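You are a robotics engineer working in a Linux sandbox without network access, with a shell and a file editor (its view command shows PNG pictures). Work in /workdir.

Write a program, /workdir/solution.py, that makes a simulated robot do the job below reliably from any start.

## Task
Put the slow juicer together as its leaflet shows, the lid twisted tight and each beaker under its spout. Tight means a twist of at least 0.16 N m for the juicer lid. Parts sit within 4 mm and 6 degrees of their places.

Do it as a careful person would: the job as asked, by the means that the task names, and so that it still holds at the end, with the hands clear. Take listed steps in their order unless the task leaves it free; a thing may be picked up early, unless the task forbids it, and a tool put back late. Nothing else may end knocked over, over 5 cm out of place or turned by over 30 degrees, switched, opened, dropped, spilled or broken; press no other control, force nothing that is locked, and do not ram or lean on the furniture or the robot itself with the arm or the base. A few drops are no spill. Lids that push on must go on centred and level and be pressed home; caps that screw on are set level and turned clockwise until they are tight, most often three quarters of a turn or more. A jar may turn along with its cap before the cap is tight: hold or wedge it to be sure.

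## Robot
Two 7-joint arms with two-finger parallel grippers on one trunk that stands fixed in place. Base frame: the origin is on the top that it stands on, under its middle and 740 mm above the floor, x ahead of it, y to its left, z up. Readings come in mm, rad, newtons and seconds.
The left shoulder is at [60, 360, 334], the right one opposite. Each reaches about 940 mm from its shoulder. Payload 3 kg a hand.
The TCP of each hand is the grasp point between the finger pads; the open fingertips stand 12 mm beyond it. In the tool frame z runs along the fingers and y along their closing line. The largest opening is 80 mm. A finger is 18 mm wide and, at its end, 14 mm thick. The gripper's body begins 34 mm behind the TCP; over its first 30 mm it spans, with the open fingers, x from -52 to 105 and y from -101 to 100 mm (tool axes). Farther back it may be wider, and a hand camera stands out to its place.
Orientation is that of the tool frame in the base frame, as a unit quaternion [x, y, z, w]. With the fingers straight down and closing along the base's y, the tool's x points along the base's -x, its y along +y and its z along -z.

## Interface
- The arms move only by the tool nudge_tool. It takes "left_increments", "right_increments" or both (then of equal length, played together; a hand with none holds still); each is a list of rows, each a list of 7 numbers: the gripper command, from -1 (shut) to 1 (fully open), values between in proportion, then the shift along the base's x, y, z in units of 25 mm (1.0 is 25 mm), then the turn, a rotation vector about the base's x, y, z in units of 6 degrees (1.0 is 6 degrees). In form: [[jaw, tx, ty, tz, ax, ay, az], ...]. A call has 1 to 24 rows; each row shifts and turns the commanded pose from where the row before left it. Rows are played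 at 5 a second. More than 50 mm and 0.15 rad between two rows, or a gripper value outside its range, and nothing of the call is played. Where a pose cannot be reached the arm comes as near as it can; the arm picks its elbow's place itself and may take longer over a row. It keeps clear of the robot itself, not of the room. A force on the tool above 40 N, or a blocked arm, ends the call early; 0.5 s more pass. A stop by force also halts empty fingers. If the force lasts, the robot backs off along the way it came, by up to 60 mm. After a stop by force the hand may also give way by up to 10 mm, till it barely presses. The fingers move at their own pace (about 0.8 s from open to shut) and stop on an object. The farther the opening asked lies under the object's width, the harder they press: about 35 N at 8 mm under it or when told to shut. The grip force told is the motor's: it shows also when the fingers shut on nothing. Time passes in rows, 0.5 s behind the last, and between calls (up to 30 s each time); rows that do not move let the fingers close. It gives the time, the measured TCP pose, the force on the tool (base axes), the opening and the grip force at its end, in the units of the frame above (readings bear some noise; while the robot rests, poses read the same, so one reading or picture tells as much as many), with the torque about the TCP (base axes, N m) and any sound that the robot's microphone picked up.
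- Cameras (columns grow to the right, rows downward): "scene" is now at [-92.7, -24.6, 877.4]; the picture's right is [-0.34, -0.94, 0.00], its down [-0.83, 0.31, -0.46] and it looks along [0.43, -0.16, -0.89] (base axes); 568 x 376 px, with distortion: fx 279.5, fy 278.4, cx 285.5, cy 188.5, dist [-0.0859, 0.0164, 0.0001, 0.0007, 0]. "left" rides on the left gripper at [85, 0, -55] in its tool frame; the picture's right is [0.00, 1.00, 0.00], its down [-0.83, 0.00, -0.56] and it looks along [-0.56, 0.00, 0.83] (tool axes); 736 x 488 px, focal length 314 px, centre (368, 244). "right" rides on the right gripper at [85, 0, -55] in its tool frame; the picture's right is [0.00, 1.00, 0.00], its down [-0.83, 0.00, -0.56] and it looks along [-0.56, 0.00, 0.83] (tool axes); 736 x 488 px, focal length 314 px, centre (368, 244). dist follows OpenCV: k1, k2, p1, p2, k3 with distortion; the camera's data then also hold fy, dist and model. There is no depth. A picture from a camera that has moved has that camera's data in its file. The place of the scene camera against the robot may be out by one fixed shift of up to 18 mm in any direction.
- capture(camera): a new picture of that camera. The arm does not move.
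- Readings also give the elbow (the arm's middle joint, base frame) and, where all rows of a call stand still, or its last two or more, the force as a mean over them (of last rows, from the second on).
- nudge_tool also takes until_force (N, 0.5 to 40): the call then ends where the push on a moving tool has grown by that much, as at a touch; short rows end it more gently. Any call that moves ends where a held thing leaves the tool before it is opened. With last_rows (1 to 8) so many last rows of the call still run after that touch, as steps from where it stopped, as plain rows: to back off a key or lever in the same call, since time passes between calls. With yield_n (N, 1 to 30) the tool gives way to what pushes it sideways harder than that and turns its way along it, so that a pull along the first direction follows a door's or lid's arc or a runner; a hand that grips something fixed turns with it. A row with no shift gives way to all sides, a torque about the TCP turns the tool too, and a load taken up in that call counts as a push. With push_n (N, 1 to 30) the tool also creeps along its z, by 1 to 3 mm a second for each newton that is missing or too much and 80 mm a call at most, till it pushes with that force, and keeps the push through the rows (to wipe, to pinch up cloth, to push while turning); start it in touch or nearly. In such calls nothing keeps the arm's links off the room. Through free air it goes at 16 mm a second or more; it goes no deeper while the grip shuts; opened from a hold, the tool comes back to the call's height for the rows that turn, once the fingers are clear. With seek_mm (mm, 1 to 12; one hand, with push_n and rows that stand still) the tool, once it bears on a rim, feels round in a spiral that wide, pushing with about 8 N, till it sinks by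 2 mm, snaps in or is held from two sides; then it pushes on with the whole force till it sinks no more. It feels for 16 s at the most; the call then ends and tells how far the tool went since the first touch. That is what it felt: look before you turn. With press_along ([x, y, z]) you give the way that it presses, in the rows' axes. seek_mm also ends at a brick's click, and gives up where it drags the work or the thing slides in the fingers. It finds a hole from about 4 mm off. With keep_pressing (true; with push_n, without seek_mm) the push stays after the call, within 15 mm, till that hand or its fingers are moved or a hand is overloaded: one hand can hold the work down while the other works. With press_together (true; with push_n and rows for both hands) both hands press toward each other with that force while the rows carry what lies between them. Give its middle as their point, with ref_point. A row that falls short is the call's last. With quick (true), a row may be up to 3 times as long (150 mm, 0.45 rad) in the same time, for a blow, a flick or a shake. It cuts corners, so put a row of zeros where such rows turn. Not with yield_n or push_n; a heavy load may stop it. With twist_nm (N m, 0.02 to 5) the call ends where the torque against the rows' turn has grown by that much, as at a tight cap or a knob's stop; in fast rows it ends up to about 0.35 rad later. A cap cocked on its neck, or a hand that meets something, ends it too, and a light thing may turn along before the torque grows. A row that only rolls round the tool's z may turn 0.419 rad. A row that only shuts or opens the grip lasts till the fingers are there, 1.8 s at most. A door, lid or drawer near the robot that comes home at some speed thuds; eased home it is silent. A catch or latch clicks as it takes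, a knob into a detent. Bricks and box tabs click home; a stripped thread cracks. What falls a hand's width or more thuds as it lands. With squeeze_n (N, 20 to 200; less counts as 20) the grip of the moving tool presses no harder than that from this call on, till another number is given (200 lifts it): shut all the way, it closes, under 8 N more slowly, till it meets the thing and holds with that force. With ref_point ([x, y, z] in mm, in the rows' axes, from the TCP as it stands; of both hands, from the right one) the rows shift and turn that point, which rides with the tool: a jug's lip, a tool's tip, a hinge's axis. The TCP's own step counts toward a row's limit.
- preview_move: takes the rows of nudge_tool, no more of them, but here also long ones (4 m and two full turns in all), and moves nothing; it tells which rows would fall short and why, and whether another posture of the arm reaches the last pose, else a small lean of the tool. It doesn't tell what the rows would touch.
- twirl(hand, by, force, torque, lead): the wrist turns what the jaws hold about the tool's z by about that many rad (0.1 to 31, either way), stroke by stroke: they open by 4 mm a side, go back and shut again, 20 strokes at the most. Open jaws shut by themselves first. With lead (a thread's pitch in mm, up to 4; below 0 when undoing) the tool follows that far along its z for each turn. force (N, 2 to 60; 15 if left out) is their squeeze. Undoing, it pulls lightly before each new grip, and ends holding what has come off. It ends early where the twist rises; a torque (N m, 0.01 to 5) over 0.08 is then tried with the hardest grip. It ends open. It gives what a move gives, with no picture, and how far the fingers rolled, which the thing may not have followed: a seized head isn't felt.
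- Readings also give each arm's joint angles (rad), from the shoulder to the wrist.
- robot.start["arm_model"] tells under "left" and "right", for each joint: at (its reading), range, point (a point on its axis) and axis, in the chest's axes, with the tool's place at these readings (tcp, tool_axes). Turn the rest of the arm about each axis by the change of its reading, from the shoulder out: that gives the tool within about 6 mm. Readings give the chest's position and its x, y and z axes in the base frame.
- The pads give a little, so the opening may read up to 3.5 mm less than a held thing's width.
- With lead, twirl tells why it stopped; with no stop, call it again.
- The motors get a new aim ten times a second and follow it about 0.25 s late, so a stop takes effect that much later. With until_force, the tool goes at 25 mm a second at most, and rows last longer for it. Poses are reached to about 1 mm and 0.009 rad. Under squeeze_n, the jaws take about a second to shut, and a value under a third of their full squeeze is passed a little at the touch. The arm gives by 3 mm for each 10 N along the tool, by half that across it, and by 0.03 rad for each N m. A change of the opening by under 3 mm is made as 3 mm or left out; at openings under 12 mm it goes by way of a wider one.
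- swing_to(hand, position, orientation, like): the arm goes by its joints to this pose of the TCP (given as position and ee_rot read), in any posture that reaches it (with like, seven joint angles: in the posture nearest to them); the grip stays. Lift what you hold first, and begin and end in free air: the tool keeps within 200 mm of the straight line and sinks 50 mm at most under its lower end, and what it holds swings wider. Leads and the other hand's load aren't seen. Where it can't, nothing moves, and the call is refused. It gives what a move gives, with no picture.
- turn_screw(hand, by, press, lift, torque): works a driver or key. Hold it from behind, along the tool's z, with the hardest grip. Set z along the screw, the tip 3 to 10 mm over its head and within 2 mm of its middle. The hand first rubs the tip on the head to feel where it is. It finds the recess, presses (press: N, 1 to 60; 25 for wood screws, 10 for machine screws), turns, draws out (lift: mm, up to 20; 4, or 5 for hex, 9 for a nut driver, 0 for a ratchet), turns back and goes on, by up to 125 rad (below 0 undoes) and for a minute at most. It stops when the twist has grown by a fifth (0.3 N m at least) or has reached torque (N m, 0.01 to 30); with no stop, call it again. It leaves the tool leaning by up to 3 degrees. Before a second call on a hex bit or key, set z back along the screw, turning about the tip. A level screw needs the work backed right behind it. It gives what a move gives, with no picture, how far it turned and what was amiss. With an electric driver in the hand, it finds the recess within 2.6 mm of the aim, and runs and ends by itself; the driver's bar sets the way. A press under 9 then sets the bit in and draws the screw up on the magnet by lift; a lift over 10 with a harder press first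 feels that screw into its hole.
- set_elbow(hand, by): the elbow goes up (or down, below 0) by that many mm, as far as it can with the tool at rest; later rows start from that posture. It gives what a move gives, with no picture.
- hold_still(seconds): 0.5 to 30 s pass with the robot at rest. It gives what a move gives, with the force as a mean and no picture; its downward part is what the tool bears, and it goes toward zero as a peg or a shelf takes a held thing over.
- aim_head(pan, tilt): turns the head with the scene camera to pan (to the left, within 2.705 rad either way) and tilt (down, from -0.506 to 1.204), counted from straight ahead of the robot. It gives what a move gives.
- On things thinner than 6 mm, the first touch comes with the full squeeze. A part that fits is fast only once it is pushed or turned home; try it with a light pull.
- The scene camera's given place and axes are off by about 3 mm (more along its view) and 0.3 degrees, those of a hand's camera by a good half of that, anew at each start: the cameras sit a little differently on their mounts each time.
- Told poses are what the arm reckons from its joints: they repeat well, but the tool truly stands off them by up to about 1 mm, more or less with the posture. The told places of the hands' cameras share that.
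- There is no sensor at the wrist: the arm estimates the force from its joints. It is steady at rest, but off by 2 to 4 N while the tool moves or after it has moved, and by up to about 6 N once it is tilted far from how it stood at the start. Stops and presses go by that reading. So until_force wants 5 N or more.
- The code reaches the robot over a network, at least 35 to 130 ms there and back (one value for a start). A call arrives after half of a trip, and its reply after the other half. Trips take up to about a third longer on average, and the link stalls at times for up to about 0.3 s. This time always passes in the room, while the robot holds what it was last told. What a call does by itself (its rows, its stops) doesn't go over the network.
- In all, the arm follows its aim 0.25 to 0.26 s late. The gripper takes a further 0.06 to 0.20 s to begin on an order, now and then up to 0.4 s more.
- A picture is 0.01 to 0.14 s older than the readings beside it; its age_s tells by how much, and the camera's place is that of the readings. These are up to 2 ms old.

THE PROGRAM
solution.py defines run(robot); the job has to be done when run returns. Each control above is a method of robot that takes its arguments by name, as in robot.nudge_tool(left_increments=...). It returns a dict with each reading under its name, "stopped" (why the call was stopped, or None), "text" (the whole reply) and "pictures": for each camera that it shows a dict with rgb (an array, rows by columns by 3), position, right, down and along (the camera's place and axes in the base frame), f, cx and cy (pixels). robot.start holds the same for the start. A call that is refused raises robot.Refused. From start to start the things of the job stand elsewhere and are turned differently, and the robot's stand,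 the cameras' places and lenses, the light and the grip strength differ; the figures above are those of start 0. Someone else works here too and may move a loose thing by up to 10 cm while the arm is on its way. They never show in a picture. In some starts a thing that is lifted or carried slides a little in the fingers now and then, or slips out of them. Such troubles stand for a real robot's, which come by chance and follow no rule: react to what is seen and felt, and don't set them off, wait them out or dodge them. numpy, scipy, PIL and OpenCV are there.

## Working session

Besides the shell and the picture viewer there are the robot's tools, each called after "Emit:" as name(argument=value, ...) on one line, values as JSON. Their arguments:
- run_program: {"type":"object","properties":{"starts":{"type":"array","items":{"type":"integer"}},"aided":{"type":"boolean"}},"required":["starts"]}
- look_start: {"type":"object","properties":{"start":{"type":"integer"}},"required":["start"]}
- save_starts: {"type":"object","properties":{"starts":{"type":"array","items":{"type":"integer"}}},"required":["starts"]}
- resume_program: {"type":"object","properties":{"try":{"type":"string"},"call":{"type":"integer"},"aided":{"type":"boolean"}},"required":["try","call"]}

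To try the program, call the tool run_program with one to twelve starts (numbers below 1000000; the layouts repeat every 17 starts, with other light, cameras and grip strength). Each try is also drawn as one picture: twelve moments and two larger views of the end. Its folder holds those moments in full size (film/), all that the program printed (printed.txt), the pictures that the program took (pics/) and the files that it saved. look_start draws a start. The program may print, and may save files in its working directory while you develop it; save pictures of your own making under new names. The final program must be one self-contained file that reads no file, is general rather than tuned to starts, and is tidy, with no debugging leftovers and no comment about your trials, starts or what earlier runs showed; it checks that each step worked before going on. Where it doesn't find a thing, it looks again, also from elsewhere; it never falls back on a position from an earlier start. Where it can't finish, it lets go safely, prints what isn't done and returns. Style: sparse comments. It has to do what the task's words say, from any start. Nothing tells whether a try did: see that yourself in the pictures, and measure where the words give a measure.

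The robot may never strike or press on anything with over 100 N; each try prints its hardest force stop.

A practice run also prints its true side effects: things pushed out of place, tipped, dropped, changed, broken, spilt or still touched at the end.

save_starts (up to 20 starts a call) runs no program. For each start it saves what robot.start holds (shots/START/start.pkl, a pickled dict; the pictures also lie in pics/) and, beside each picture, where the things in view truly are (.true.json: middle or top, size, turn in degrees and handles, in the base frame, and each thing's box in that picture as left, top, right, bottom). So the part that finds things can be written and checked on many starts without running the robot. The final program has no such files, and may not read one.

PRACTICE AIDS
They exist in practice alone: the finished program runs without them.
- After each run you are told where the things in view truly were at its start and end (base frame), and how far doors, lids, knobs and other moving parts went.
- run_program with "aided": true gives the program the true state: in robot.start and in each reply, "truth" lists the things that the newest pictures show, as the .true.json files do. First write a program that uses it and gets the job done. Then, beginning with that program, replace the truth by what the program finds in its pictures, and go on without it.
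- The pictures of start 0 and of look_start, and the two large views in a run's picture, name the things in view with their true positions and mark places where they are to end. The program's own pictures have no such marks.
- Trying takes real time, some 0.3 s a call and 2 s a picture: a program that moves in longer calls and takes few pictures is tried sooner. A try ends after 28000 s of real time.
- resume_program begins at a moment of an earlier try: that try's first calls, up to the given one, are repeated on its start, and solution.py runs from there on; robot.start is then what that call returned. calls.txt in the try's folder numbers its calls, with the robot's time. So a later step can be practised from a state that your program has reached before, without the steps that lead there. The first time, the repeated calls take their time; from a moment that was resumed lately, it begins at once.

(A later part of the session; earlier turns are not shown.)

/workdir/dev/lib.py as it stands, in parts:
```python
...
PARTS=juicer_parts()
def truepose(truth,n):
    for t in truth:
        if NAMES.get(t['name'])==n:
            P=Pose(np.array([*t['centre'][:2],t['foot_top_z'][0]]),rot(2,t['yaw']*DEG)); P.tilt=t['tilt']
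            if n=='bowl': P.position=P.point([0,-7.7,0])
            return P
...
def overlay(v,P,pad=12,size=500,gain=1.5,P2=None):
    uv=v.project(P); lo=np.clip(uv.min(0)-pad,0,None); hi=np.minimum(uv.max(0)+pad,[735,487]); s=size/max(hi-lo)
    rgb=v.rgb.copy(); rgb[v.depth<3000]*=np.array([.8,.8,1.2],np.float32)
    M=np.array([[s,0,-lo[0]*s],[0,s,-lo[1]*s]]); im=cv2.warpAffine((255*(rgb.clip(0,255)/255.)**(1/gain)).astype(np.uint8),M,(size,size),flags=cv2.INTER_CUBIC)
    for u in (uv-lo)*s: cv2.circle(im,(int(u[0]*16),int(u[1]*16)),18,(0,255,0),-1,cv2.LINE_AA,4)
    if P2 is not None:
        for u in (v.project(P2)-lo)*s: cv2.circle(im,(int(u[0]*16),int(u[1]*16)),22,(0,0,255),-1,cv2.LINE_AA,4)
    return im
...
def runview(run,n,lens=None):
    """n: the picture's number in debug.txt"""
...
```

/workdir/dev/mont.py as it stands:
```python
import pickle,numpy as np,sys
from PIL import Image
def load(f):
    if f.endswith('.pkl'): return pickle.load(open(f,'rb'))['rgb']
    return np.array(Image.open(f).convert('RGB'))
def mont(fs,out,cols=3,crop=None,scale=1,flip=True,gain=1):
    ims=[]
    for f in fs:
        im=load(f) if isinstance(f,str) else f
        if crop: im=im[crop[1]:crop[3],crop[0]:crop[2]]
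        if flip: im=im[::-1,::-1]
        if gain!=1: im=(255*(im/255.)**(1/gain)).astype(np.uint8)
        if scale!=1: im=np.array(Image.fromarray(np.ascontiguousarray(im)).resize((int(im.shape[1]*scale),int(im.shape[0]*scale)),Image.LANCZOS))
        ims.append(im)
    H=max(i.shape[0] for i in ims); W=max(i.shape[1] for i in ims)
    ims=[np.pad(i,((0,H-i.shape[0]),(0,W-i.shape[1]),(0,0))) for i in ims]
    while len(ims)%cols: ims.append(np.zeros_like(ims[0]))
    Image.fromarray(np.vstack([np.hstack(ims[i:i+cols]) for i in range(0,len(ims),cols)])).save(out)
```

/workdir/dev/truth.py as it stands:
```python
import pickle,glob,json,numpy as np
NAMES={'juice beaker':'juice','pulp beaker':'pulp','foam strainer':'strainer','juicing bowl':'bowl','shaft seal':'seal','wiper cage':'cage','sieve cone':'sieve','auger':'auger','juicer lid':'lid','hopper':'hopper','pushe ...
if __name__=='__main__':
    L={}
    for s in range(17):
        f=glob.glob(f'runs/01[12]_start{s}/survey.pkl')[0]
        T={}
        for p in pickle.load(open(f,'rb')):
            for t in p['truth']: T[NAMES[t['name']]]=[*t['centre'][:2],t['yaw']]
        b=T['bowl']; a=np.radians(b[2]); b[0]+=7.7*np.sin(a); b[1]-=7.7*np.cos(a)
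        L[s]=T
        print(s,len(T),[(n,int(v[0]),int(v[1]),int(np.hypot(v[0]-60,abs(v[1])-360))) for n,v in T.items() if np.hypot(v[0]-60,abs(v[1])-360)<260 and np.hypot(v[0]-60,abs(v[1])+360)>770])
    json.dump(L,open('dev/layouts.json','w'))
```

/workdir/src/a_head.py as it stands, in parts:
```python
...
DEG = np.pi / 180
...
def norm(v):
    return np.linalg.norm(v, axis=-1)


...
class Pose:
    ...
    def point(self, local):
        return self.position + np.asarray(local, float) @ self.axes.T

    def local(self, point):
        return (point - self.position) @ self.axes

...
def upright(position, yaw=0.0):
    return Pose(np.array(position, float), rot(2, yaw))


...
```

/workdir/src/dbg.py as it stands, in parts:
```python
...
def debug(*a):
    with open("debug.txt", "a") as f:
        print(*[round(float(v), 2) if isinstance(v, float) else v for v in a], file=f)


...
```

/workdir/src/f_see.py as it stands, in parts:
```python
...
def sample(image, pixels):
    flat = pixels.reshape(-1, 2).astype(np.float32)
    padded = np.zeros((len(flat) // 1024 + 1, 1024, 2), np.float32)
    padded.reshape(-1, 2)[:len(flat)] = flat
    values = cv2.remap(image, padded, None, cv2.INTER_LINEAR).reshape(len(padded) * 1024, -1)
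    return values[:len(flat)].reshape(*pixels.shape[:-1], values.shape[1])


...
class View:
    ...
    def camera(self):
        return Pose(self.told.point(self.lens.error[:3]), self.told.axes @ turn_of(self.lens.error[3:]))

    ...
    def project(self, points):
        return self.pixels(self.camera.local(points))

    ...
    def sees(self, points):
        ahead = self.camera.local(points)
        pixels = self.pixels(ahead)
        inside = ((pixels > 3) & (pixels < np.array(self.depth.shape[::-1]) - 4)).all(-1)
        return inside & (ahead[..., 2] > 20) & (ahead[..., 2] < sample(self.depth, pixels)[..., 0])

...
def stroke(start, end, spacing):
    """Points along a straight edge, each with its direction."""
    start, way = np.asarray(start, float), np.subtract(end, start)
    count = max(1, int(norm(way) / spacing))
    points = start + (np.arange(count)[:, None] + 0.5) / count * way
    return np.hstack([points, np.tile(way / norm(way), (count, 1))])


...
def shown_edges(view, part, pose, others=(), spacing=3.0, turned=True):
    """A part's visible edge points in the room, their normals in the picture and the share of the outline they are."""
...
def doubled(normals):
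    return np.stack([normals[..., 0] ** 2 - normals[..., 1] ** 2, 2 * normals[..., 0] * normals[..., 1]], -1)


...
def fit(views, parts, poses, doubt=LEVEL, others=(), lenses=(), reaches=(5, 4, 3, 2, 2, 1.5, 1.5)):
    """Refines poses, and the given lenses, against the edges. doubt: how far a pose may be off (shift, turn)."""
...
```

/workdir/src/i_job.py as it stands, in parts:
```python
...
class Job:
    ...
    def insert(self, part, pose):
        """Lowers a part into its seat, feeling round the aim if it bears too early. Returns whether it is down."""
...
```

```bash
cd /workdir && cut -c1-200 runs/038_start6/debug.txt | sed -n '/PLAN pulp/,/ 41 hold/p' | head -40; echo ------; cut -c1-200 runs/038_start7/debug.txt | sed -n '/PLAN seal/,$p' | head -70
```

```text
PLAN pulp right 0 15.0 1.24 [  0.   0. 140.] None 158.9
  28 spot pulp err [ 0.3 -0.3  0. ] 0.77
  29 spot pulp err [0. 0. 0.] 0.79
  30 spot pulp err [ 0.2 -0.3  0. ] 0.72
closed across 58.5 58.9
  31 hold pulp err [-0.3 -0.1  0.3] 0.77 [-0.3  0.6 -0.3]
  32 hold pulp err [-0.2 -0.6 -0.1] 0.75 [-0.   0.2  0.4]
  32 spot base err [-0.2 -0.1  0. ] yaw 0.53 0.81 kept
  33 hold pulp err [-0.6 -0.8  0. ] 0.75 [ 0.2 -0.2 -0. ]
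  33 spot base err [-0.2 -0.1  0. ] yaw 0.53 0.0
  34 spot base err [ 0.2 -0.2  0. ] yaw 0.57 0.84 kept
  35 hold pulp err [-0.5 -0.4 -0.9] 0.75 [-0.4 -0.4  0. ]
  35 spot base err [-0.2 -0.3  0. ] yaw 0.58 0.8 kept
  36 hold pulp err [ 0.3 -0.2  0.3] 0.75 [0.1 0.2 0.4]
  36 spot base err [-0.2 -0.3  0. ] yaw 0.58 0.0
  37 spot base err [ 0.3 -0.3  0. ] yaw 0.62 0.84 kept
posture differs right [-0.5 -1.2  1.   2.9  0.8  1.6 -0.6] [-0.5 -1.2  1.1  2.8  0.8  1.6 -0.6]
  38 hold pulp err [-0.6 -0.2 -0.8] 0.76 [ 0.4  0.3 -0.3]
  38 spot base err [-0.1 -0.2  0. ] yaw 0.67 0.85 kept
  39 hold pulp err [ 0.  -0.2 -0.4] 0.76 [-0.2 -0.2  0.3]
  39 spot base err [-0.1 -0.2  0. ] yaw 0.67 0.0
  40 spot base err [ 0.2 -0.4  0. ] yaw 0.68 0.83 kept
posture differs right [-0.5 -1.2  1.   2.9  0.8  1.6 -0.6] [-0.5 -1.3  1.   2.8  0.8  1.6 -0.6]
  41 hold pulp err [-0.6 -0.1 -0.6] 0.76 [-0.4 -0.1  0.1]
PLAN pulp left 0 0.0 0.89 [  0.   0. 140.] None 263.9
  45 spot pulp err [-0.7 -0.1 -0. ] 0.68
  46 spot pulp err [-0.3 -0.2 -0. ] 0.78
  47 spot pulp err [-0.1 -0.1 -0. ] 0.68
closed across 58.5 57.7
  48 hold pulp err [-0.8 -0.6 -0.3] 0.71 [-0.7 -0.8 -0.9]
  49 hold pulp err [-0.7  0.7  0. ] 0.68 [-1.8  0.9  0.3]
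  49 spot base err [-0.3  0.2  0. ] yaw 0.56 0.9 kept
  50 hold pulp err [-1.4  0.2 -0.2] 0.78 [ 0.7 -0.6  0.8]
  50 spot base err [-0.8  0.3  0. ] yaw 0.49 0.64 kept
lowered pulp [ 0.3 -0.1  0.2] [ 1.6 -0.4  2.7] True
  51 spot base err [-1.   0.5  0. ] yaw 0.47 0.62 kept
  51 seated pulp err [-1.   0.9  0. ] 0.77
PLACE pulp [ 0.4 -0.1  0. ] 0.0 0.0 True ('truly', array([ 0.3, -1.4,  0. ]), -11.0)
PLAN strainer right 0 0.0 1.1 [  0.   0. 140.] None 313.0
  52 spot strainer err [ 0.2 -0.3 -0. ] 0.79
------
PLAN seal left 0 0.0 1.04 [  0.   0. 140.] None 281.4
  47 spot seal err [ 0.1  0.9 -0.5] 0.96
  48 spot seal err [ 0.   0.7 -0.5] 0.91
  49 spot seal err [-0.1  0.7 -0.5] 0.81
closed soft 49.4 41.6 2.8
  50 hold seal err [0.  0.2 0.1] 0.53 [ 1.   0.4 -0.3]
  51 hold seal err [-0.5 -0.5 -1.1] 0.56 [ 0.2  1.  -0.7]
  51 spot base err [-0.1  0.   0. ] yaw -0.27 0.54 kept
  52 hold seal err [-0.5  0.1  0.1] 0.6 [ 0.1 -0.   0.5]
  52 spot base err [-0.2 -0.   0. ] yaw -0.28 0.48 kept
lowered seal [ 0.2 -0.6  6.8] [ 0.6 -0.4 -0.7] True
  53 hold seal err [ 2.4  2.3 74.5] 0.13 [ 2.6  2.4 -5.8]
TROUBLE seal it slipped out of the fingers
  54 spot seal err [  -0.2   -0.1 -104.5] 0.0
  55 spot seal err [  -0.2   -0.1 -104.5] 0.0
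  56 spot seal err [  -0.2   -0.1 -104.5] 0.0
  57 spot seal err [  -0.2   -0.1 -104.5] 0.0
  58 spot seal err [  -0.2   -0.1 -104.5] 0.0
  59 spot seal err [  -0.2   -0.1 -104.5] 0.0
  60 spot seal err [  -0.2   -0.1 -104.5] 0.0
  61 spot seal err [  -0.2   -0.1 -104.5] 0.0
  62 spot seal err [  -0.2   -0.1 -104.5] 0.0
  63 spot seal err [  -0.2   -0.1 -104.5] 0.0
  64 spot seal err [  -0.2   -0.1 -104.5] 0.0
  65 spot seal err [  -0.2   -0.1 -104.5] 0.0
  66 spot seal err [  -0.2   -0.1 -104.5] 0.0
  67 spot seal err [  -0.2   -0.1 -104.5] 0.0
  67 found seal err [ -49.5  -76.9 -104.5]
TROUBLE seal no grip on it is clear
  68 spot seal err [ -49.5  -76.9 -104.5] 0.17
  69 spot seal err [ -49.5  -76.9 -104.5] 0.15
  70 spot seal err [ -49.5  -76.9 -104.5] 0.18
  71 spot seal err [ -49.5  -76.9 -104.5] 0.0
  72 spot seal err [ -49.5  -76.9 -104.5] 0.15
  73 spot seal err [ -49.5  -76.9 -104.5] 0.16
MOVED seal [ 301.5 -232.9    0. ] [ 412.9 -326.8    0. ] 0.47
  74 spot seal err [  61.6 -171.1 -104.5] 0.47
PLAN seal right 0 0.0 2.92 [  0.   0. 140.] None 457.4
  75 spot seal err [  61.6 -171.1 -104.5] 0.05
TROUBLE seal it is not where it was seen
  76 spot seal err [  61.6 -171.1 -104.5] 0.06
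  77 spot seal err [  61.6 -171.1 -104.5] 0.08
  78 spot seal err [  61.6 -171.1 -104.5] 0.16
  79 spot seal err [  61.6 -171.1 -104.5] -0.01
  80 spot seal err [  61.6 -171.1 -104.5] 0.03
  81 spot seal err [  61.6 -171.1 -104.5] 0.0
  82 spot seal err [  61.  -171.7 -104.5] 0.56
PLAN seal right 0 0.0 2.85 [  0.   0. 140.] None 518.0
  83 spot seal err [  61.  -171.7 -104.5] 0.04
TROUBLE seal it is not where it was seen
  84 spot seal err [  61.  -171.7 -104.5] 0.07
  85 spot seal err [  61.  -171.7 -104.5] 0.06
  86 spot seal err [  61.  -171.7 -104.5] 0.19
  87 spot seal err [  61.  -171.7 -104.5] 0.0
  88 spot seal err [  61.  -171.7 -104.5] 0.03
  89 spot seal err [  61.  -171.7 -104.5] 0.0
  90 spot seal err [  62.  -172.2 -104.5] 0.54
PLAN seal right 0 0.0 2.74 [  0.   0. 140.] None 578.7
MOVED seal [ 413.  -328.2   -0. ] [ 280.7 -213.     0. ] 0.49
  91 spot seal err [ -70.6  -56.5 -104.5] 0.49
TROUBLE seal it has been moved
TROUBLE seal no grip on it is clear
  92 spot seal err [ -70.6  -56.5 -104.5] 0.06
  93 spot seal err [ -70.6  -56.5 -104.5] 0.02
  94 spot seal err [ -70.6  -56.5 -104.5] 0.11
  95 spot seal err [ -70.6  -56.5 -104.5] 0.0
  96 spot seal err [ -70.6  -56.5 -104.5] 0.07
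  97 spot seal err [ -70.6  -56.5 -104.5] 0.01
MOVED seal [ 280.4 -212.5   -0. ] [ 414.  -328.5    0. ] 0.57
  98 spot seal err [  62.4 -172.7 -104.5] 0.57
```

```bash
cd /workdir && cut -c1-200 runs/038_start3/debug.txt | sed -n '/PLAN auger/,/PLAN lid/p' | head -50; echo ------; cut -c1-200 runs/038_start1/debug.txt | sed -n '/PLAN strainer/,/PLAN bowl/p' | head -50;  echo ------; cut -c1-200 runs/038_start0/debug.txt | sed -n '/PLAN juice/,/PLAN bowl/p' | head -60; grep -i "force\|stop" runs/038_start3/calls.txt | grep -v until_force | head
```

```text
PLAN auger left 1 -30.0 2.21 [  0.   0. 140.] [390.  30.   0.] 482.6
  78 spot auger err [ 0.7 -0.3  0. ] 0.65
  79 spot auger err [ 0.5 -0.4  0. ] 0.57
  80 spot auger err [ 0.5 -0.4  0. ] 0.21
TROUBLE auger it is not where it was seen
  81 spot auger err [ 0.7 -1.5  0. ] 0.63
PLAN auger left 1 -30.0 2.2 [  0.   0. 140.] [390.  30.   0.] 515.1
  82 spot auger err [-0.1 -0.1  0. ] 0.57
  83 spot auger err [ 0.9 -0.2 -0. ] 0.54
  84 spot auger err [ 1.3  0.1 -0. ] 0.33
closed across 23.4 23.4
  85 hold auger err [-1.1  0.1 -0.5] 0.42 [-1.6 -0.2 -0.5]
  86 hold auger err [ 1.2  0.8 -0.4] 0.39 [2.1 0.5 0.8]
lowered auger [0.9 0.4 0. ] [0.1 2.6 1.4] True
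PLAN auger left 0 0.0 0.66 [  0.   0. 140.] None 555.8
  87 spot auger err [-1.1  1.3  0. ] 0.54
  88 spot auger err [-0.9  1.2 -0. ] 0.61
  89 spot auger err [-0.8  1.8 -0. ] 0.61
closed across 23.4 23.8
  90 hold auger err [0.1 5.5 0. ] lean 3.04 0.45 [-1.1  3.7  0.8]
  91 hold auger err [ 1.4  2.9 -0.1] tilt 3 0.43 [ 0.3 -0.  -0.1]
  91 spot base err [-0.7 -0.6  0. ] yaw -0.35 0.59 kept
  92 hold auger err [ 0.2 -0.3 -0.2] tilt 3 lean 2.62 0.48 [-1.  -3.8 -0.5]
  92 spot base err [-0.6 -0.   0. ] yaw -0.34 0.56 kept
lowered auger [ 0.8 -0.3 13.6] [ 0.1 -0.6  0.9] True
lowered auger [ 0.5 -0.7 13.4] [-0.1  0.6  0.1] True
lowered auger [ 0.6 -0.5  0.1] [-1.3  2.1  0.8] True
lowered auger [ 0.7 -0.7 13.1] [0.9 1.3 1.5] True
lowered auger [ 0.9 -0.5  6.2] [ 0.5  1.6 -0.2] True
lowered auger [ 0.4 -0.7  0. ] [ 1.5  0.9 -0.6] True
  93 spot base err [-0.6  0.2  0. ] yaw -0.31 0.52 kept
  93 seated auger err [-0.   0.6  0. ] 0.5
PLACE auger [-0.5 -0.5  0. ] 0.0 0.0 True ('truly', array([0., 0., 0.]), 61.0)
PLAN lid left 0 0.0 1.1 [  0.   0. 140.] None 618.7
------
PLAN strainer right 0 0.0 1.16 [  0.   0. 140.] None 186.1
  33 spot strainer err [-0.9  1.3  0. ] 0.78
  34 spot strainer err [-0.9  1.1  0. ] 0.81
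  35 spot strainer err [-0.6  0.9  0. ] 0.78
closed across 58.8 57.5
  36 hold strainer err [ -2.5   1.  139.7] lean 0.32 0.08 [-2.4  1.   0.9]
TROUBLE strainer it slipped out of the fingers
  37 spot strainer err [-1.2  1.4  0. ] 0.86
PLAN strainer right 0 0.0 1.16 [  0.   0. 140.] None 216.1
  38 spot strainer err [-0.7  1.3  0. ] 0.78
  39 spot strainer err [-0.5  1.   0. ] 0.81
  40 spot strainer err [-0.6  0.8  0. ] 0.79
closed across 58.8 57.5
  41 hold strainer err [-1.3  1.2 -0.1] 0.68 [-0.2  0.8  0. ]
  42 hold strainer err [ 1.4  1.1 -1.1] tilt 2 lean 2.46 0.68 [ 0.3  0.9 -4.1]
  42 spot base err [0.5 0.7 0. ] yaw -0.46 0.68 kept
  43 hold strainer err [ 0.8  1.4 -0.9] tilt 1 0.68 [-0.1 -0.   0.2]
  43 spot base err [0.4 0.9 0. ] yaw -0.57 0.6 kept
lowered strainer [ 0.2  0.1 -0.5] [ 0.6 -0.8  1. ] True
  44 spot base err [0.1 1.  0. ] yaw -0.53 0.66 kept
  44 seated strainer err [0.1 1.2 0. ] 0.72
PLACE strainer [ 1.  -0.6 -0. ] 0.0 0.0 True ('truly', array([ 1.1, -1.4,  0. ]), 119.0)
PLAN bowl left 0 0.0 0.5 [  0.   0. 140.] None 255.1
------
PLAN juice left 0 0.0 0.46 [  0.   0. 140.] None 109.1
  19 spot juice err [-0.2 -0.2  0. ] 0.47
  20 spot juice err [-0.4 -0.3 -0. ] 0.5
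  21 spot juice err [-0.3 -0.5 -0. ] 0.45
closed across 58.5 58.5
  22 hold juice err [-0.1 -0.2 -0.3] 0.34 [ 0.4  0.1 -0.3]
  23 hold juice err [-0.2  0.4 -0.3] 0.46 [-0.2 -0.1  0.5]
  23 spot base err [ 0.3 -0.1  0. ] yaw 0.05 0.59 kept
  24 hold juice err [-0.5 -0.4  0.1] 0.62 [-0.3  0.4  0. ]
  24 spot base err [-0.1 -4.   0. ] yaw -0.22 0.41
lowered juice [ 0.3 -0.1  0.8] [0.1 1.2 1.3] True
  25 spot base err [-0.2 -3.5  0. ] yaw -0.1 0.5 kept
  25 seated juice err [-0.2  0.1  0. ] 0.65
PLACE juice [-0.5  0.2  0. ] 0.0 0.0 True ('truly', array([3., 0., 0.]), -157.0)
PLAN pulp right 0 0.0 1.13 [  0.   0. 140.] None 159.0
  26 spot pulp err [0.4 0.  0. ] 0.66
  27 spot pulp err [ 0.9 -0.4 -0. ] 0.77
  28 spot pulp err [ 1.3 -0.5 -0. ] 0.63
closed across 58.5 57.4
  29 hold pulp err [ 0.3 -0.7 -1. ] 0.72 [-1.3  0.2 -0.7]
  30 hold pulp err [ 0.6  0.8 -0.1] 0.68 [0.5 0.5 0.3]
  30 spot base err [0.2 0.8 0. ] yaw 0.08 0.87
  31 hold pulp err [-0.   0.8  0.4] 0.7 [-0.3 -0.1  0.2]
  31 spot base err [0.4 1.2 0. ] yaw 0.23 0.69 kept
lowered pulp [0.8 0.6 0.2] [-0.3 -0.1  2.8] True
  32 spot base err [0.5 1.4 0. ] yaw 0.18 0.57 kept
  32 seated pulp err [0.7 0.4 0. ] 0.7
PLACE pulp [0.  0.5 0. ] 0.0 0.0 True ('truly', array([-1.,  0.,  0.]), -74.0)
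PLAN strainer right 1 -15.0 5.04 [  0.   0. 140.] [210. -14.   0.] 213.0
  33 spot strainer err [0.3 0.1 0. ] 0.84
  34 spot strainer err [ 0.5 -0.2 -0. ] 0.81
  35 spot strainer err [ 0.9 -0.4 -0. ] 0.65
closed across 7.6 8.4
  36 hold strainer err [-0.3 -0.6 -0.5] 0.66 [-2.8  4.3 -0.6]
  37 hold strainer err [ 0.   0.5 -0.8] lean 0.33 0.7 [-0.2  0.1 -0. ]
lowered strainer [ 0.2  0.2 -2. ] [-0.2 -0.6  0.7] False
PLAN strainer left 0 0.0 0.95 [  0.   0. 140.] None 255.5
MOVED strainer [210.2 -13.8   0. ] [173.4  -1.4   0. ] 0.84
  38 spot strainer err [-0.4 -0.3 -0. ] 0.84
TROUBLE strainer it has been moved
PLAN strainer left 0 0.0 0.98 [  0.   0. 140.] None 267.4
  39 spot strainer err [-0.8 -0.4 -0. ] 0.81
  40 spot strainer err [-0.5 -0.5 -0. ] 0.78
  41 spot strainer err [ 0.1 -0.8 -0. ] 0.7
closed across 58.8 58.5
  42 hold strainer err [-1.2 -0.3 -1.1] 0.65 [-1.5  0.  -0.7]
  43 hold strainer err [-0.5  0.2 -0.7] 0.67 [-0.4 -0.6 -0.3]
  43 spot base err [0.2 0.8 0. ] yaw 0.26 0.53 kept
  44 hold strainer err [-1.2 -0.2 -0.7] 0.68 [-0.   0.1  0.3]
  44 spot base err [-0.5 -3.4  0. ] yaw 0.03 0.51
lowered strainer [-0.2 -0.4 -0.3] [0.  0.9 1.8] True
  45 spot base err [-0.4 -3.4  0. ] yaw 0.11 0.54 kept
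  45 seated strainer err [-0.1  0.7  0. ] 0.68
PLACE strainer [-0.1  0.2  0. ] 0.0 0.0 True ('truly', array([4., 0., 0.]), -53.0)
PLAN bowl left 0 0.0 0.66 [  0.   0. 140.] None 301.2
```

```bash
cd /workdir && cat runs/038_start3/printed.txt | head; grep -n "stopped\|refused\|barred\|differs" runs/038_start*/debug.txt | cut -c1-260; head -5 runs/038_start3/calls.txt | cut -c1-300; grep -n -i "40 N\|above\|block" runs/038_start3/calls.txt | cut -c1-300 | head
```

```text
auger: it is not where it was seen; trying again
the juicer is assembled
runs/038_start0/debug.txt:94:stopped on the way down [ 0.2 -0.3  2.3] stopped in row 6 (left hand): the force on the tool changed by as much as was as
runs/038_start6/debug.txt:53:posture differs right [-0.5 -1.2  1.   2.9  0.8  1.6 -0.6] [-0.5 -1.2  1.1  2.8  0.8  1.6 -0.6]
runs/038_start6/debug.txt:59:posture differs right [-0.5 -1.2  1.   2.9  0.8  1.6 -0.6] [-0.5 -1.3  1.   2.8  0.8  1.6 -0.6]
1 1.9 s swing_to
2 4.0 s swing_to
3 4.1 s capture
4 5.6 s swing_to
5 5.7 s capture
```

```bash
cd /workdir && cat > dev/ov.py <<'EOF'
import sys; sys.path.insert(0,'/workdir/dev')
from lib import *
from PIL import Image
# ov.py RUN name n1,n2.. : overlay the true pose of a part
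run,name=sys.argv[1:3]; ns=[int(a) for a in sys.argv[3].split(',')]; size=int(sys.argv[4]) if len(sys.argv)>4 else 700
ims=[]
for n in ns:
    v=runview(run,n); P=truepose(v.truth,name)
    pts,_,sh=shown_edges(v,PARTS[name],P,spacing=4)
    ims.append(overlay(v,pts,size=size))
Image.fromarray(np.hstack(ims)).save('/tmp/show.png')
EOF
python dev/ov.py 038_start0 base 24,44
```

```text
(no output)
```

View /tmp/show.png

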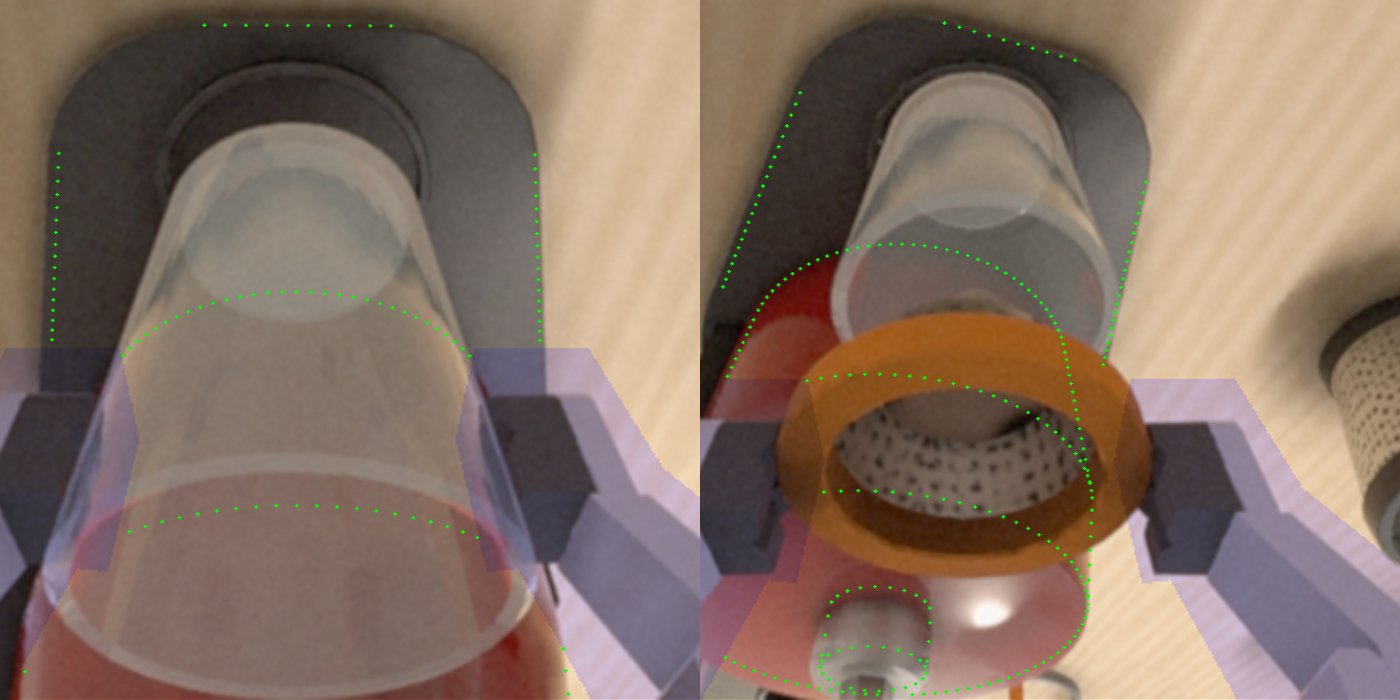

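```bash
cd /workdir && python dev/ov.py 038_start6 bowl 60,64 750; grep -h "hold bowl\|spot bowl\|lowered bowl" runs/029_*/debug.txt runs/038_start[01357]/debug.txt | cut -c1-100
```

```text
  43 spot bowl err [0.4 0.7 0. ] yaw 0.07 0.66
  44 spot bowl err [0.3 0.6 0. ] yaw 0.12 0.64
  45 spot bowl err [ 0.5  1.  -0. ] yaw -0.0 0.48
  46 hold bowl err [ 0.5 -0.4 -0.2] yaw 0.33 0.41 [ 1.3  0.2 -0. ]
  47 hold bowl err [ 0.6 -0.8  0.2] yaw 0.72 lean 0.29 0.36 [0.7 0.2 0.3]
  48 hold bowl err [ 0.4 -0.5 -0.3] yaw 0.18 lean 0.29 0.39 [ 0.1  0.1 -0.1]
lowered bowl [ 0.3 -1.6  0.1] [-0.5  0.6 -1. ] True
  40 spot bowl err [ 0.5  0.9 -0. ] yaw -0.21 0.68
  41 spot bowl err [ 1.1  1.1 -0. ] yaw -0.41 0.6
  42 spot bowl err [ 1.2  1.6 -0. ] yaw -0.64 0.45
  43 hold bowl err [ 0.9  0.5 -0.5] yaw -1.21 0.4 [ 1.  -0.5 -0.4]
  44 hold bowl err [ 1.6  0.3 -1.2] yaw -0.42 tilt 1 lean 0.3 0.35 [ 0.6 -0.3 -0.5]
  45 hold bowl err [ 1.   0.8 -1.1] yaw -0.9 lean 0.29 0.35 [ 0.2 -0.2  0.2]
lowered bowl [ 0.5  0.3 -0.3] [ 0.7  0.1 -1.3] True
  45 spot bowl err [ 0.5  0.7 -0. ] yaw -1.03 0.57
  46 spot bowl err [ 0.7  1.2 -0. ] yaw -1.39 0.56
  47 spot bowl err [ 0.6  0.9 -0. ] yaw -2.71 0.42
  48 hold bowl err [-0.   0.1  0.3] yaw -0.45 0.43 [ 1.3  0.7 -0.5]
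  49 hold bowl err [-1.3  0.5  0.6] yaw 0.22 tilt 3 lean 2.64 0.38 [-1.2 -0.4 -0.1]
  50 hold bowl err [-0.6  1.   0.2] yaw -0.15 0.4 [-0.3  0.2 -0.5]
lowered bowl [ 0.6 -0.1 -0.6] [-1.  -1.4  3.9] True
  42 spot bowl err [-0.7 -0.2 -0. ] yaw -0.76 0.61
  43 spot bowl err [-0.7 -0.1 -0. ] yaw -1.22 0.56
  44 spot bowl err [-1.  -0.2 -0. ] yaw -0.93 0.49
  45 hold bowl err [-0.7 -0.3 -1. ] yaw -0.61 0.37 [ 0.7 -0.1 -0.7]
  46 hold bowl err [-0.1 -0.1 -0.3] yaw 0.0 lean 0.33 0.43 [0.2 0.4 0.1]
  47 hold bowl err [-0.1  0.1 -0.1] yaw -0.06 lean 0.33 0.44 [-0.2  0.1 -0.1]
lowered bowl [ 0.5  0.5 -0.6] [-0.4 -0.9  2.1] True
  46 spot bowl err [ 0.1 -0.1 -0. ] yaw 0.82 0.55
  47 spot bowl err [-0.1  0.  -0. ] yaw 0.77 0.51
  48 spot bowl err [ 0.4 -0.4 -0. ] yaw 0.86 0.36
  49 hold bowl err [-0.8 -0.1 -0.2] yaw 0.01 0.39 [-0.2  0.4 -0.8]
  50 hold bowl err [-0.8 -0.2  0.2] yaw -0.36 tilt 1 lean 0.31 0.4 [ 0.7 -0.   0.9]
  51 hold bowl err [-0.3 -0.4 -0.9] yaw 0.39 tilt 1 lean 0.34 0.45 [-0.6 -0.1 -0.6]
lowered bowl [ 0.9 -0.1 -0.4] [0.3 1.4 1.8] True
  45 spot bowl err [-0.5  0.3 -0. ] yaw 0.55 0.67
  46 spot bowl err [-0.3  0.9 -0. ] yaw 0.15 0.57
  47 spot bowl err [-0.5  0.8 -0. ] yaw -0.14 0.48
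  48 hold bowl err [ 0.4 -1.1 -1.7] yaw -1.04 lean 2.15 0.37 [ 2.6 -1.2 -2.5]
  49 hold bowl err [ 0.5  0.2 -1.7] yaw -0.76 tilt 2 0.34 [1.4 0.7 0.7]
  50 hold bowl err [ 0.1 -0.  -2. ] yaw -0.74 tilt 2 0.35 [-0.3 -0.  -0.2]
lowered bowl [-0.6 -0.4 -1.5] [-2.7 -0.2  0.5] False
  50 spot bowl err [-1.1  1.2 -0. ] yaw -0.88 0.52
  51 spot bowl err [-1.1  1.  -0. ] yaw -0.98 0.47
  52 spot bowl err [-1.5  1.9 -0. ] yaw -0.8 0.35
  53 hold bowl err [-0.7  0.8 -0.5] yaw -1.37 0.32 [ 0.2 -0.7 -1.2]
  54 hold bowl err [ 0.3  0.7 -0.9] yaw -0.31 0.38 [-0.4  1.   0.4]
  55 hold bowl err [-0.3  1.3 -1. ] yaw -1.0 0.39 [-0.5 -0.2 -0.1]
lowered bowl [ 0.6  0.  -1. ] [0.  1.4 0.3] True
  45 spot bowl err [-1.3  0.6 -0. ] yaw -0.15 0.62
  46 spot bowl err [-1.1  1.1 -0. ] yaw -0.39 0.52
  47 spot bowl err [-1.2  1.2 -0. ] yaw -0.81 0.37
  48 hold bowl err [-0.7  0.7 -0.7] yaw -0.87 lean 0.43 0.39 [ 0.3  1.  -1.1]
  49 hold bowl err [-0.3 -0.2 -0.8] yaw -0.86 lean 0.34 0.38 [-1.2  1.   0.4]
  50 hold bowl err [-0.7 -0.6  0. ] yaw -1.44 tilt 1 0.39 [-0.2 -0.6  0. ]
lowered bowl [ 0.1  0.3 -0.7] [-1.2  1.2  0.6] True
  40 spot bowl err [ 1.1 -0.7 -0. ] yaw 0.39 0.69
  41 spot bowl err [ 0.5 -0.5 -0. ] yaw 0.8 0.6
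  42 spot bowl err [0.5 0.1 0. ] yaw 0.72 0.47
  43 hold bowl err [0.2 0.1 0.2] yaw 0.16 0.34 [-0.4 -0.1 -0. ]
  44 hold bowl err [-0.4 -0.4  0.4] yaw 0.88 tilt 1 0.38 [ 0.8  1.  -0.1]
  45 hold bowl err [-0.7 -0.3 -0.8] yaw 0.74 0.38 [-0.7 -0.4 -0.3]
lowered bowl [ 0.  -0.1 -0.1] [ 1.3  0.3 -0.4] True
```

View /tmp/show.png

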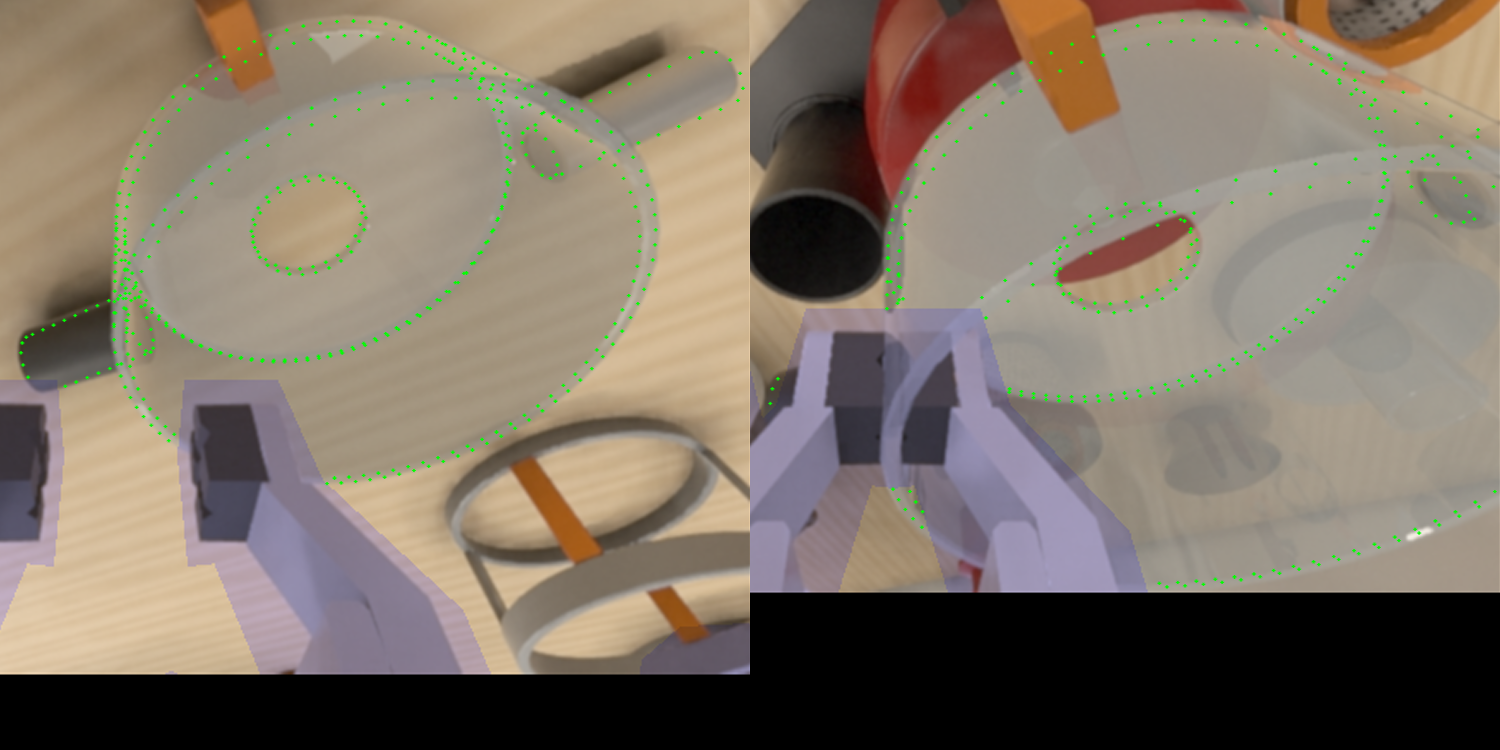

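```bash
cd /workdir && cat > dev/lug.py <<'EOF'
import sys; sys.path.insert(0,'/workdir/dev')
from lib import *
from PIL import Image
import re
B=PARTS['bowl']; data=[]
for run in ['038_start%d'%s for s in (0,1,3,5,6,7)]:
    for l in open(f'runs/{run}/debug.txt'):
        m=re.match(r'\s+(\d+) (spot|hold) bowl',l)
        if m and 'tilt' not in l:
            v=runview(run,int(m[1])); P=truepose(v.truth,'bowl')
            if P is None: continue
            P2,=fit([v],[B],[P],(3,3,1,.003,.003,.001))
            if v.sees(P2.point([[0,66,13]]))[0]: data.append((v,P2,run,m[1],m[2]))
print(len(data))
ims=[]
for v,P,run,n,k in data[::2][:12]:
    w,yo,lo,hi=4,73.5,5,21
    pts=np.array([(x,y,z) for x in(-w,w) for y in (57.6,yo) for z in (lo,hi)])
    ims.append(overlay(v,P.point(pts),pad=14,size=350))
while len(ims)%4: ims.append(ims[0]*0)
Image.fromarray(np.vstack([np.hstack(ims[i:i+4]) for i in range(0,len(ims),4)])).save('/tmp/show.png')
pickle.dump([(r,n,P) for v,P,r,n,k in [(d[0],(d[1].position,d[1].axes),d[2],d[3],d[4]) for d in data]],open('/tmp/lug.pkl','wb'))
EOF
python dev/lug.py
```

```text
31
```

View /tmp/show.png

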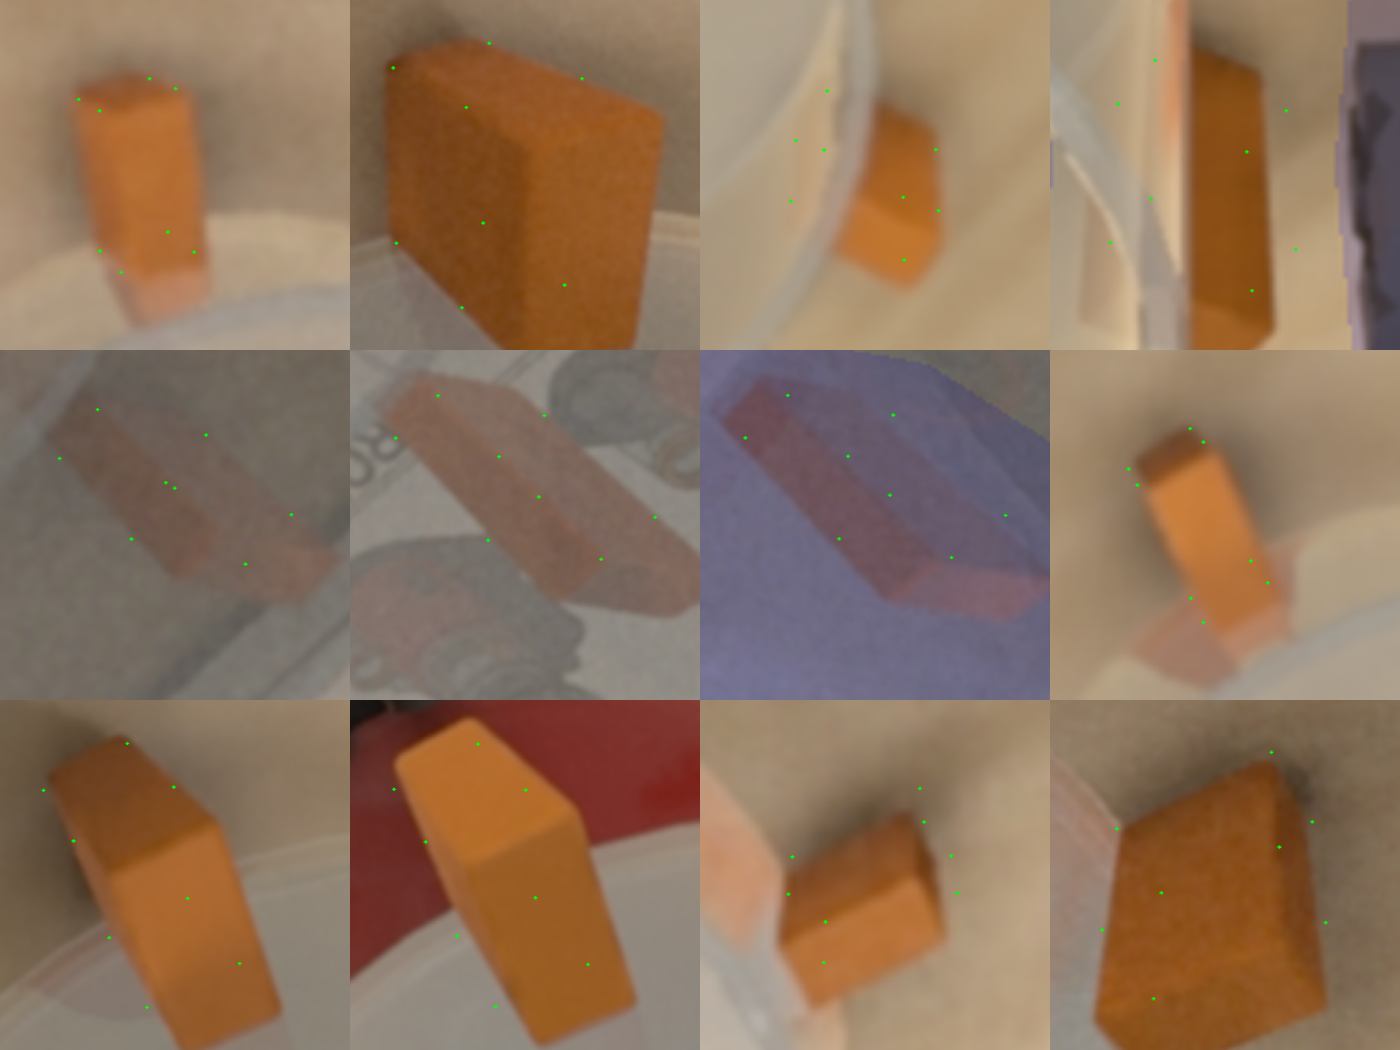

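```bash
cd /workdir && cat > dev/lug2.py <<'EOF'
import sys; sys.path.insert(0,'/workdir/dev')
from lib import *
from PIL import Image
D=[(runview(r,int(n)),Pose(*P)) for r,n,P in pickle.load(open('/tmp/lug.pkl','rb'))]
def edges(w,yo,lo,hi,eye,yi=57.6):
    L=[]
    sx={1:eye[0]>w,-1:eye[0]<-w}; out=eye[1]>yo
    for s in (1,-1):
        L.append(((s*w,yi,hi),(s*w,yo,hi)))
        if sx[s]: L.append(((s*w,yi,lo),(s*w,yo,lo)))
        if sx[s] or out: L.append(((s*w,yo,lo),(s*w,yo,hi)))
    L.append(((-w,yo,hi),(w,yo,hi)))
    if out: L.append(((-w,yo,lo),(w,yo,lo)))
    return np.vstack([stroke(*l,1.0) for l in L])
def score(p,v,P):
    best=-1
    for dy in np.arange(-1.5,1.6,.25):
        Q=P@upright((0,0,0),dy*DEG); e=edges(*p,Q.local(v.camera.position)); pts=Q.point(e[:,:3]); ways=e[:,3:]@Q.axes.T
        al=v.project(pts+.1*ways)-v.project(pts); nm=al[:,::-1]*(1,-1)/norm(al)[:,None]
        best=max(best,(sample(v.edges,v.project(pts))*doubled(nm)).sum(-1).mean())
    return best
f=lambda p:-np.mean([score(p,*d) for d in D])
p=np.array([3.5,73.,3,28])
for it in range(3):
    for i,rng in ((3,np.arange(-4,4.1,1)),(1,np.arange(-2,2.1,.5)),(0,np.arange(-1,1.1,.25)),(2,np.arange(-3,3.1,1))):
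        c=[p+np.eye(4)[i]*d/(1+it) for d in rng]; s=[f(x) for x in c]; p=c[int(np.argmin(s))]
    print(p.round(2).tolist(),min(s))
ims=[overlay(v,P.point(edges(*p,P.local(v.camera.position))[::2,:3]),pad=14,size=300) for v,P in D[::3][:10]]
Image.fromarray(np.vstack([np.hstack(ims[i:i+5]) for i in (0,5)])).save('/tmp/show.png')
EOF
python dev/lug2.py
```

```text
[4.0, 72.5, 1.0, 30.0] -0.48876115142752824
[4.0, 72.5, 0.5, 29.5] -0.4917410899581768
[3.92, 73.0, 0.5, 29.5] -0.4935590731172877
```

View /tmp/show.png

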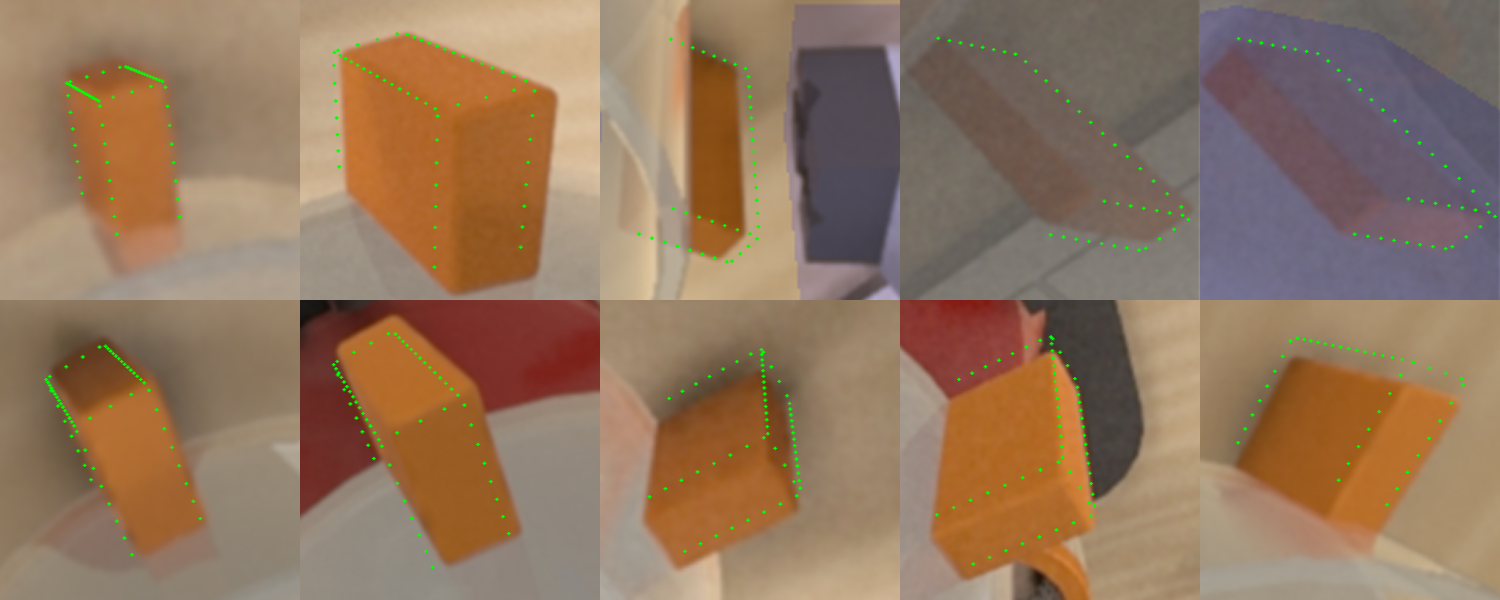

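```bash
cd /workdir && for f in $(grep -l "MOVED" runs/*/debug.txt); do echo $f; grep -B3 "MOVED" $f | grep "PLAN\|MOVED" | cut -c1-110 | head -8; done 2>/dev/null | tail -n 70; grep -h "hold" runs/029_*/debug.txt runs/038_*/debug.txt | awk '{for(i=1;i<=NF;i++) if ($i ~ /^0\.[0-9]+$/ && $(i+1) ~ /^\[/) print $3, $i}' | sort | awk '{a[$1]=a[$1]" "$2} END{for(k in a) print k, substr(a[k],1,60)}'
```

```text
runs/028_start9/debug.txt
MOVED seal [ 409.  -158.4   -0. ] [454.5 -93.    0. ] 0.86
MOVED seal [453.4 -92.3  -0. ] [ 408.8 -159.4    0. ] 0.46
PLAN seal right 0 0.0 4.46 [  0.   0. 140.] None 465.6
MOVED seal [ 408.5 -159.3   -0. ] [275.3 -28.8   0. ] 0.57
runs/029_start10/debug.txt
PLAN strainer right 0 -15.0 1.36 [  0.   0. 140.] None 163.9
MOVED strainer [173.2 238.5  -0. ] [200.6 244.3   0. ] 0.81
PLAN strainer right 0 0.0 1.52 [  0.   0. 140.] None 175.5
MOVED strainer [200.6 244.4   0. ] [261.4 257.    0. ] 0.8
runs/029_start4/debug.txt
PLAN hopper right 0 0.0 0.67 [  0.   0. 140.] None 545.9
MOVED hopper [ 473.8 -546.7    0. ] [ 404.8 -531.5    0. ] 0.6
runs/029_start9/debug.txt
PLAN juice left 0 0.0 0.45 [  0.   0. 140.] None 83.5
MOVED juice [452.9 450.3   0. ] [377.  394.4   0. ] 0.51
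runs/038_start0/debug.txt
PLAN strainer left 0 0.0 0.95 [  0.   0. 140.] None 255.5
MOVED strainer [210.2 -13.8   0. ] [173.4  -1.4   0. ] 0.84
PLAN seal left 0 0.0 0.83 [  0.   0. 140.] None 387.6
MOVED seal [421.7  46.9  -0. ] [452.6  31.8   0. ] 0.88
PLAN seal left 0 0.0 0.85 [  0.   0. 140.] None 401.8
MOVED seal [452.6  31.7   0. ] [497.   10.3   0. ] 0.93
runs/038_start7/debug.txt
MOVED seal [ 301.5 -232.9    0. ] [ 412.9 -326.8    0. ] 0.47
PLAN seal right 0 0.0 2.74 [  0.   0. 140.] None 578.7
MOVED seal [ 413.  -328.2   -0. ] [ 280.7 -213.     0. ] 0.49
MOVED seal [ 280.4 -212.5   -0. ] [ 414.  -328.5    0. ] 0.57
PLAN seal right 0 0.0 2.65 [  0.   0. 140.] None 643.9
MOVED seal [ 413.4 -328.7   -0. ] [ 280.  -212.4    0. ] 0.47
MOVED seal [ 279.9 -212.2    0. ] [ 413.5 -328.3    0. ] 0.58
sieve  0.57 0.58 0.58 0.61 0.62 0.63 0.63 0.64 0.65 0.65 0.65 0.66
strainer  0.08 0.59 0.59 0.59 0.6 0.6 0.61 0.62 0.63 0.63 0.65 0.65 0
hopper  0.51 0.52 0.53 0.53 0.54 0.54 0.54 0.54 0.55 0.56 0.57 0.57
pulp  0.53 0.54 0.55 0.55 0.56 0.57 0.58 0.59 0.6 0.61 0.61 0.61 
lid  0.43 0.43 0.44 0.45 0.45 0.45 0.46 0.46 0.46 0.47 0.47 0.47
auger  0.29 0.34 0.39 0.4 0.4 0.42 0.43 0.44 0.44 0.45 0.45 0.46 0
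seal  0.06 0.13 0.19 0.49 0.51 0.52 0.52 0.53 0.54 0.55 0.55 0.56
pusher  0.54 0.54 0.55 0.55 0.55 0.56 0.57 0.57 0.58 0.59 0.59 0.59
juice  0.25 0.29 0.33 0.33 0.34 0.34 0.38 0.39 0.4 0.4 0.41 0.42 0
cage  0.47 0.5 0.56 0.56 0.6 0.6 0.6 0.61 0.61 0.61 0.61 0.61 0.6
bowl  0.24 0.32 0.33 0.33 0.34 0.34 0.34 0.34 0.35 0.35 0.35 0.35
```

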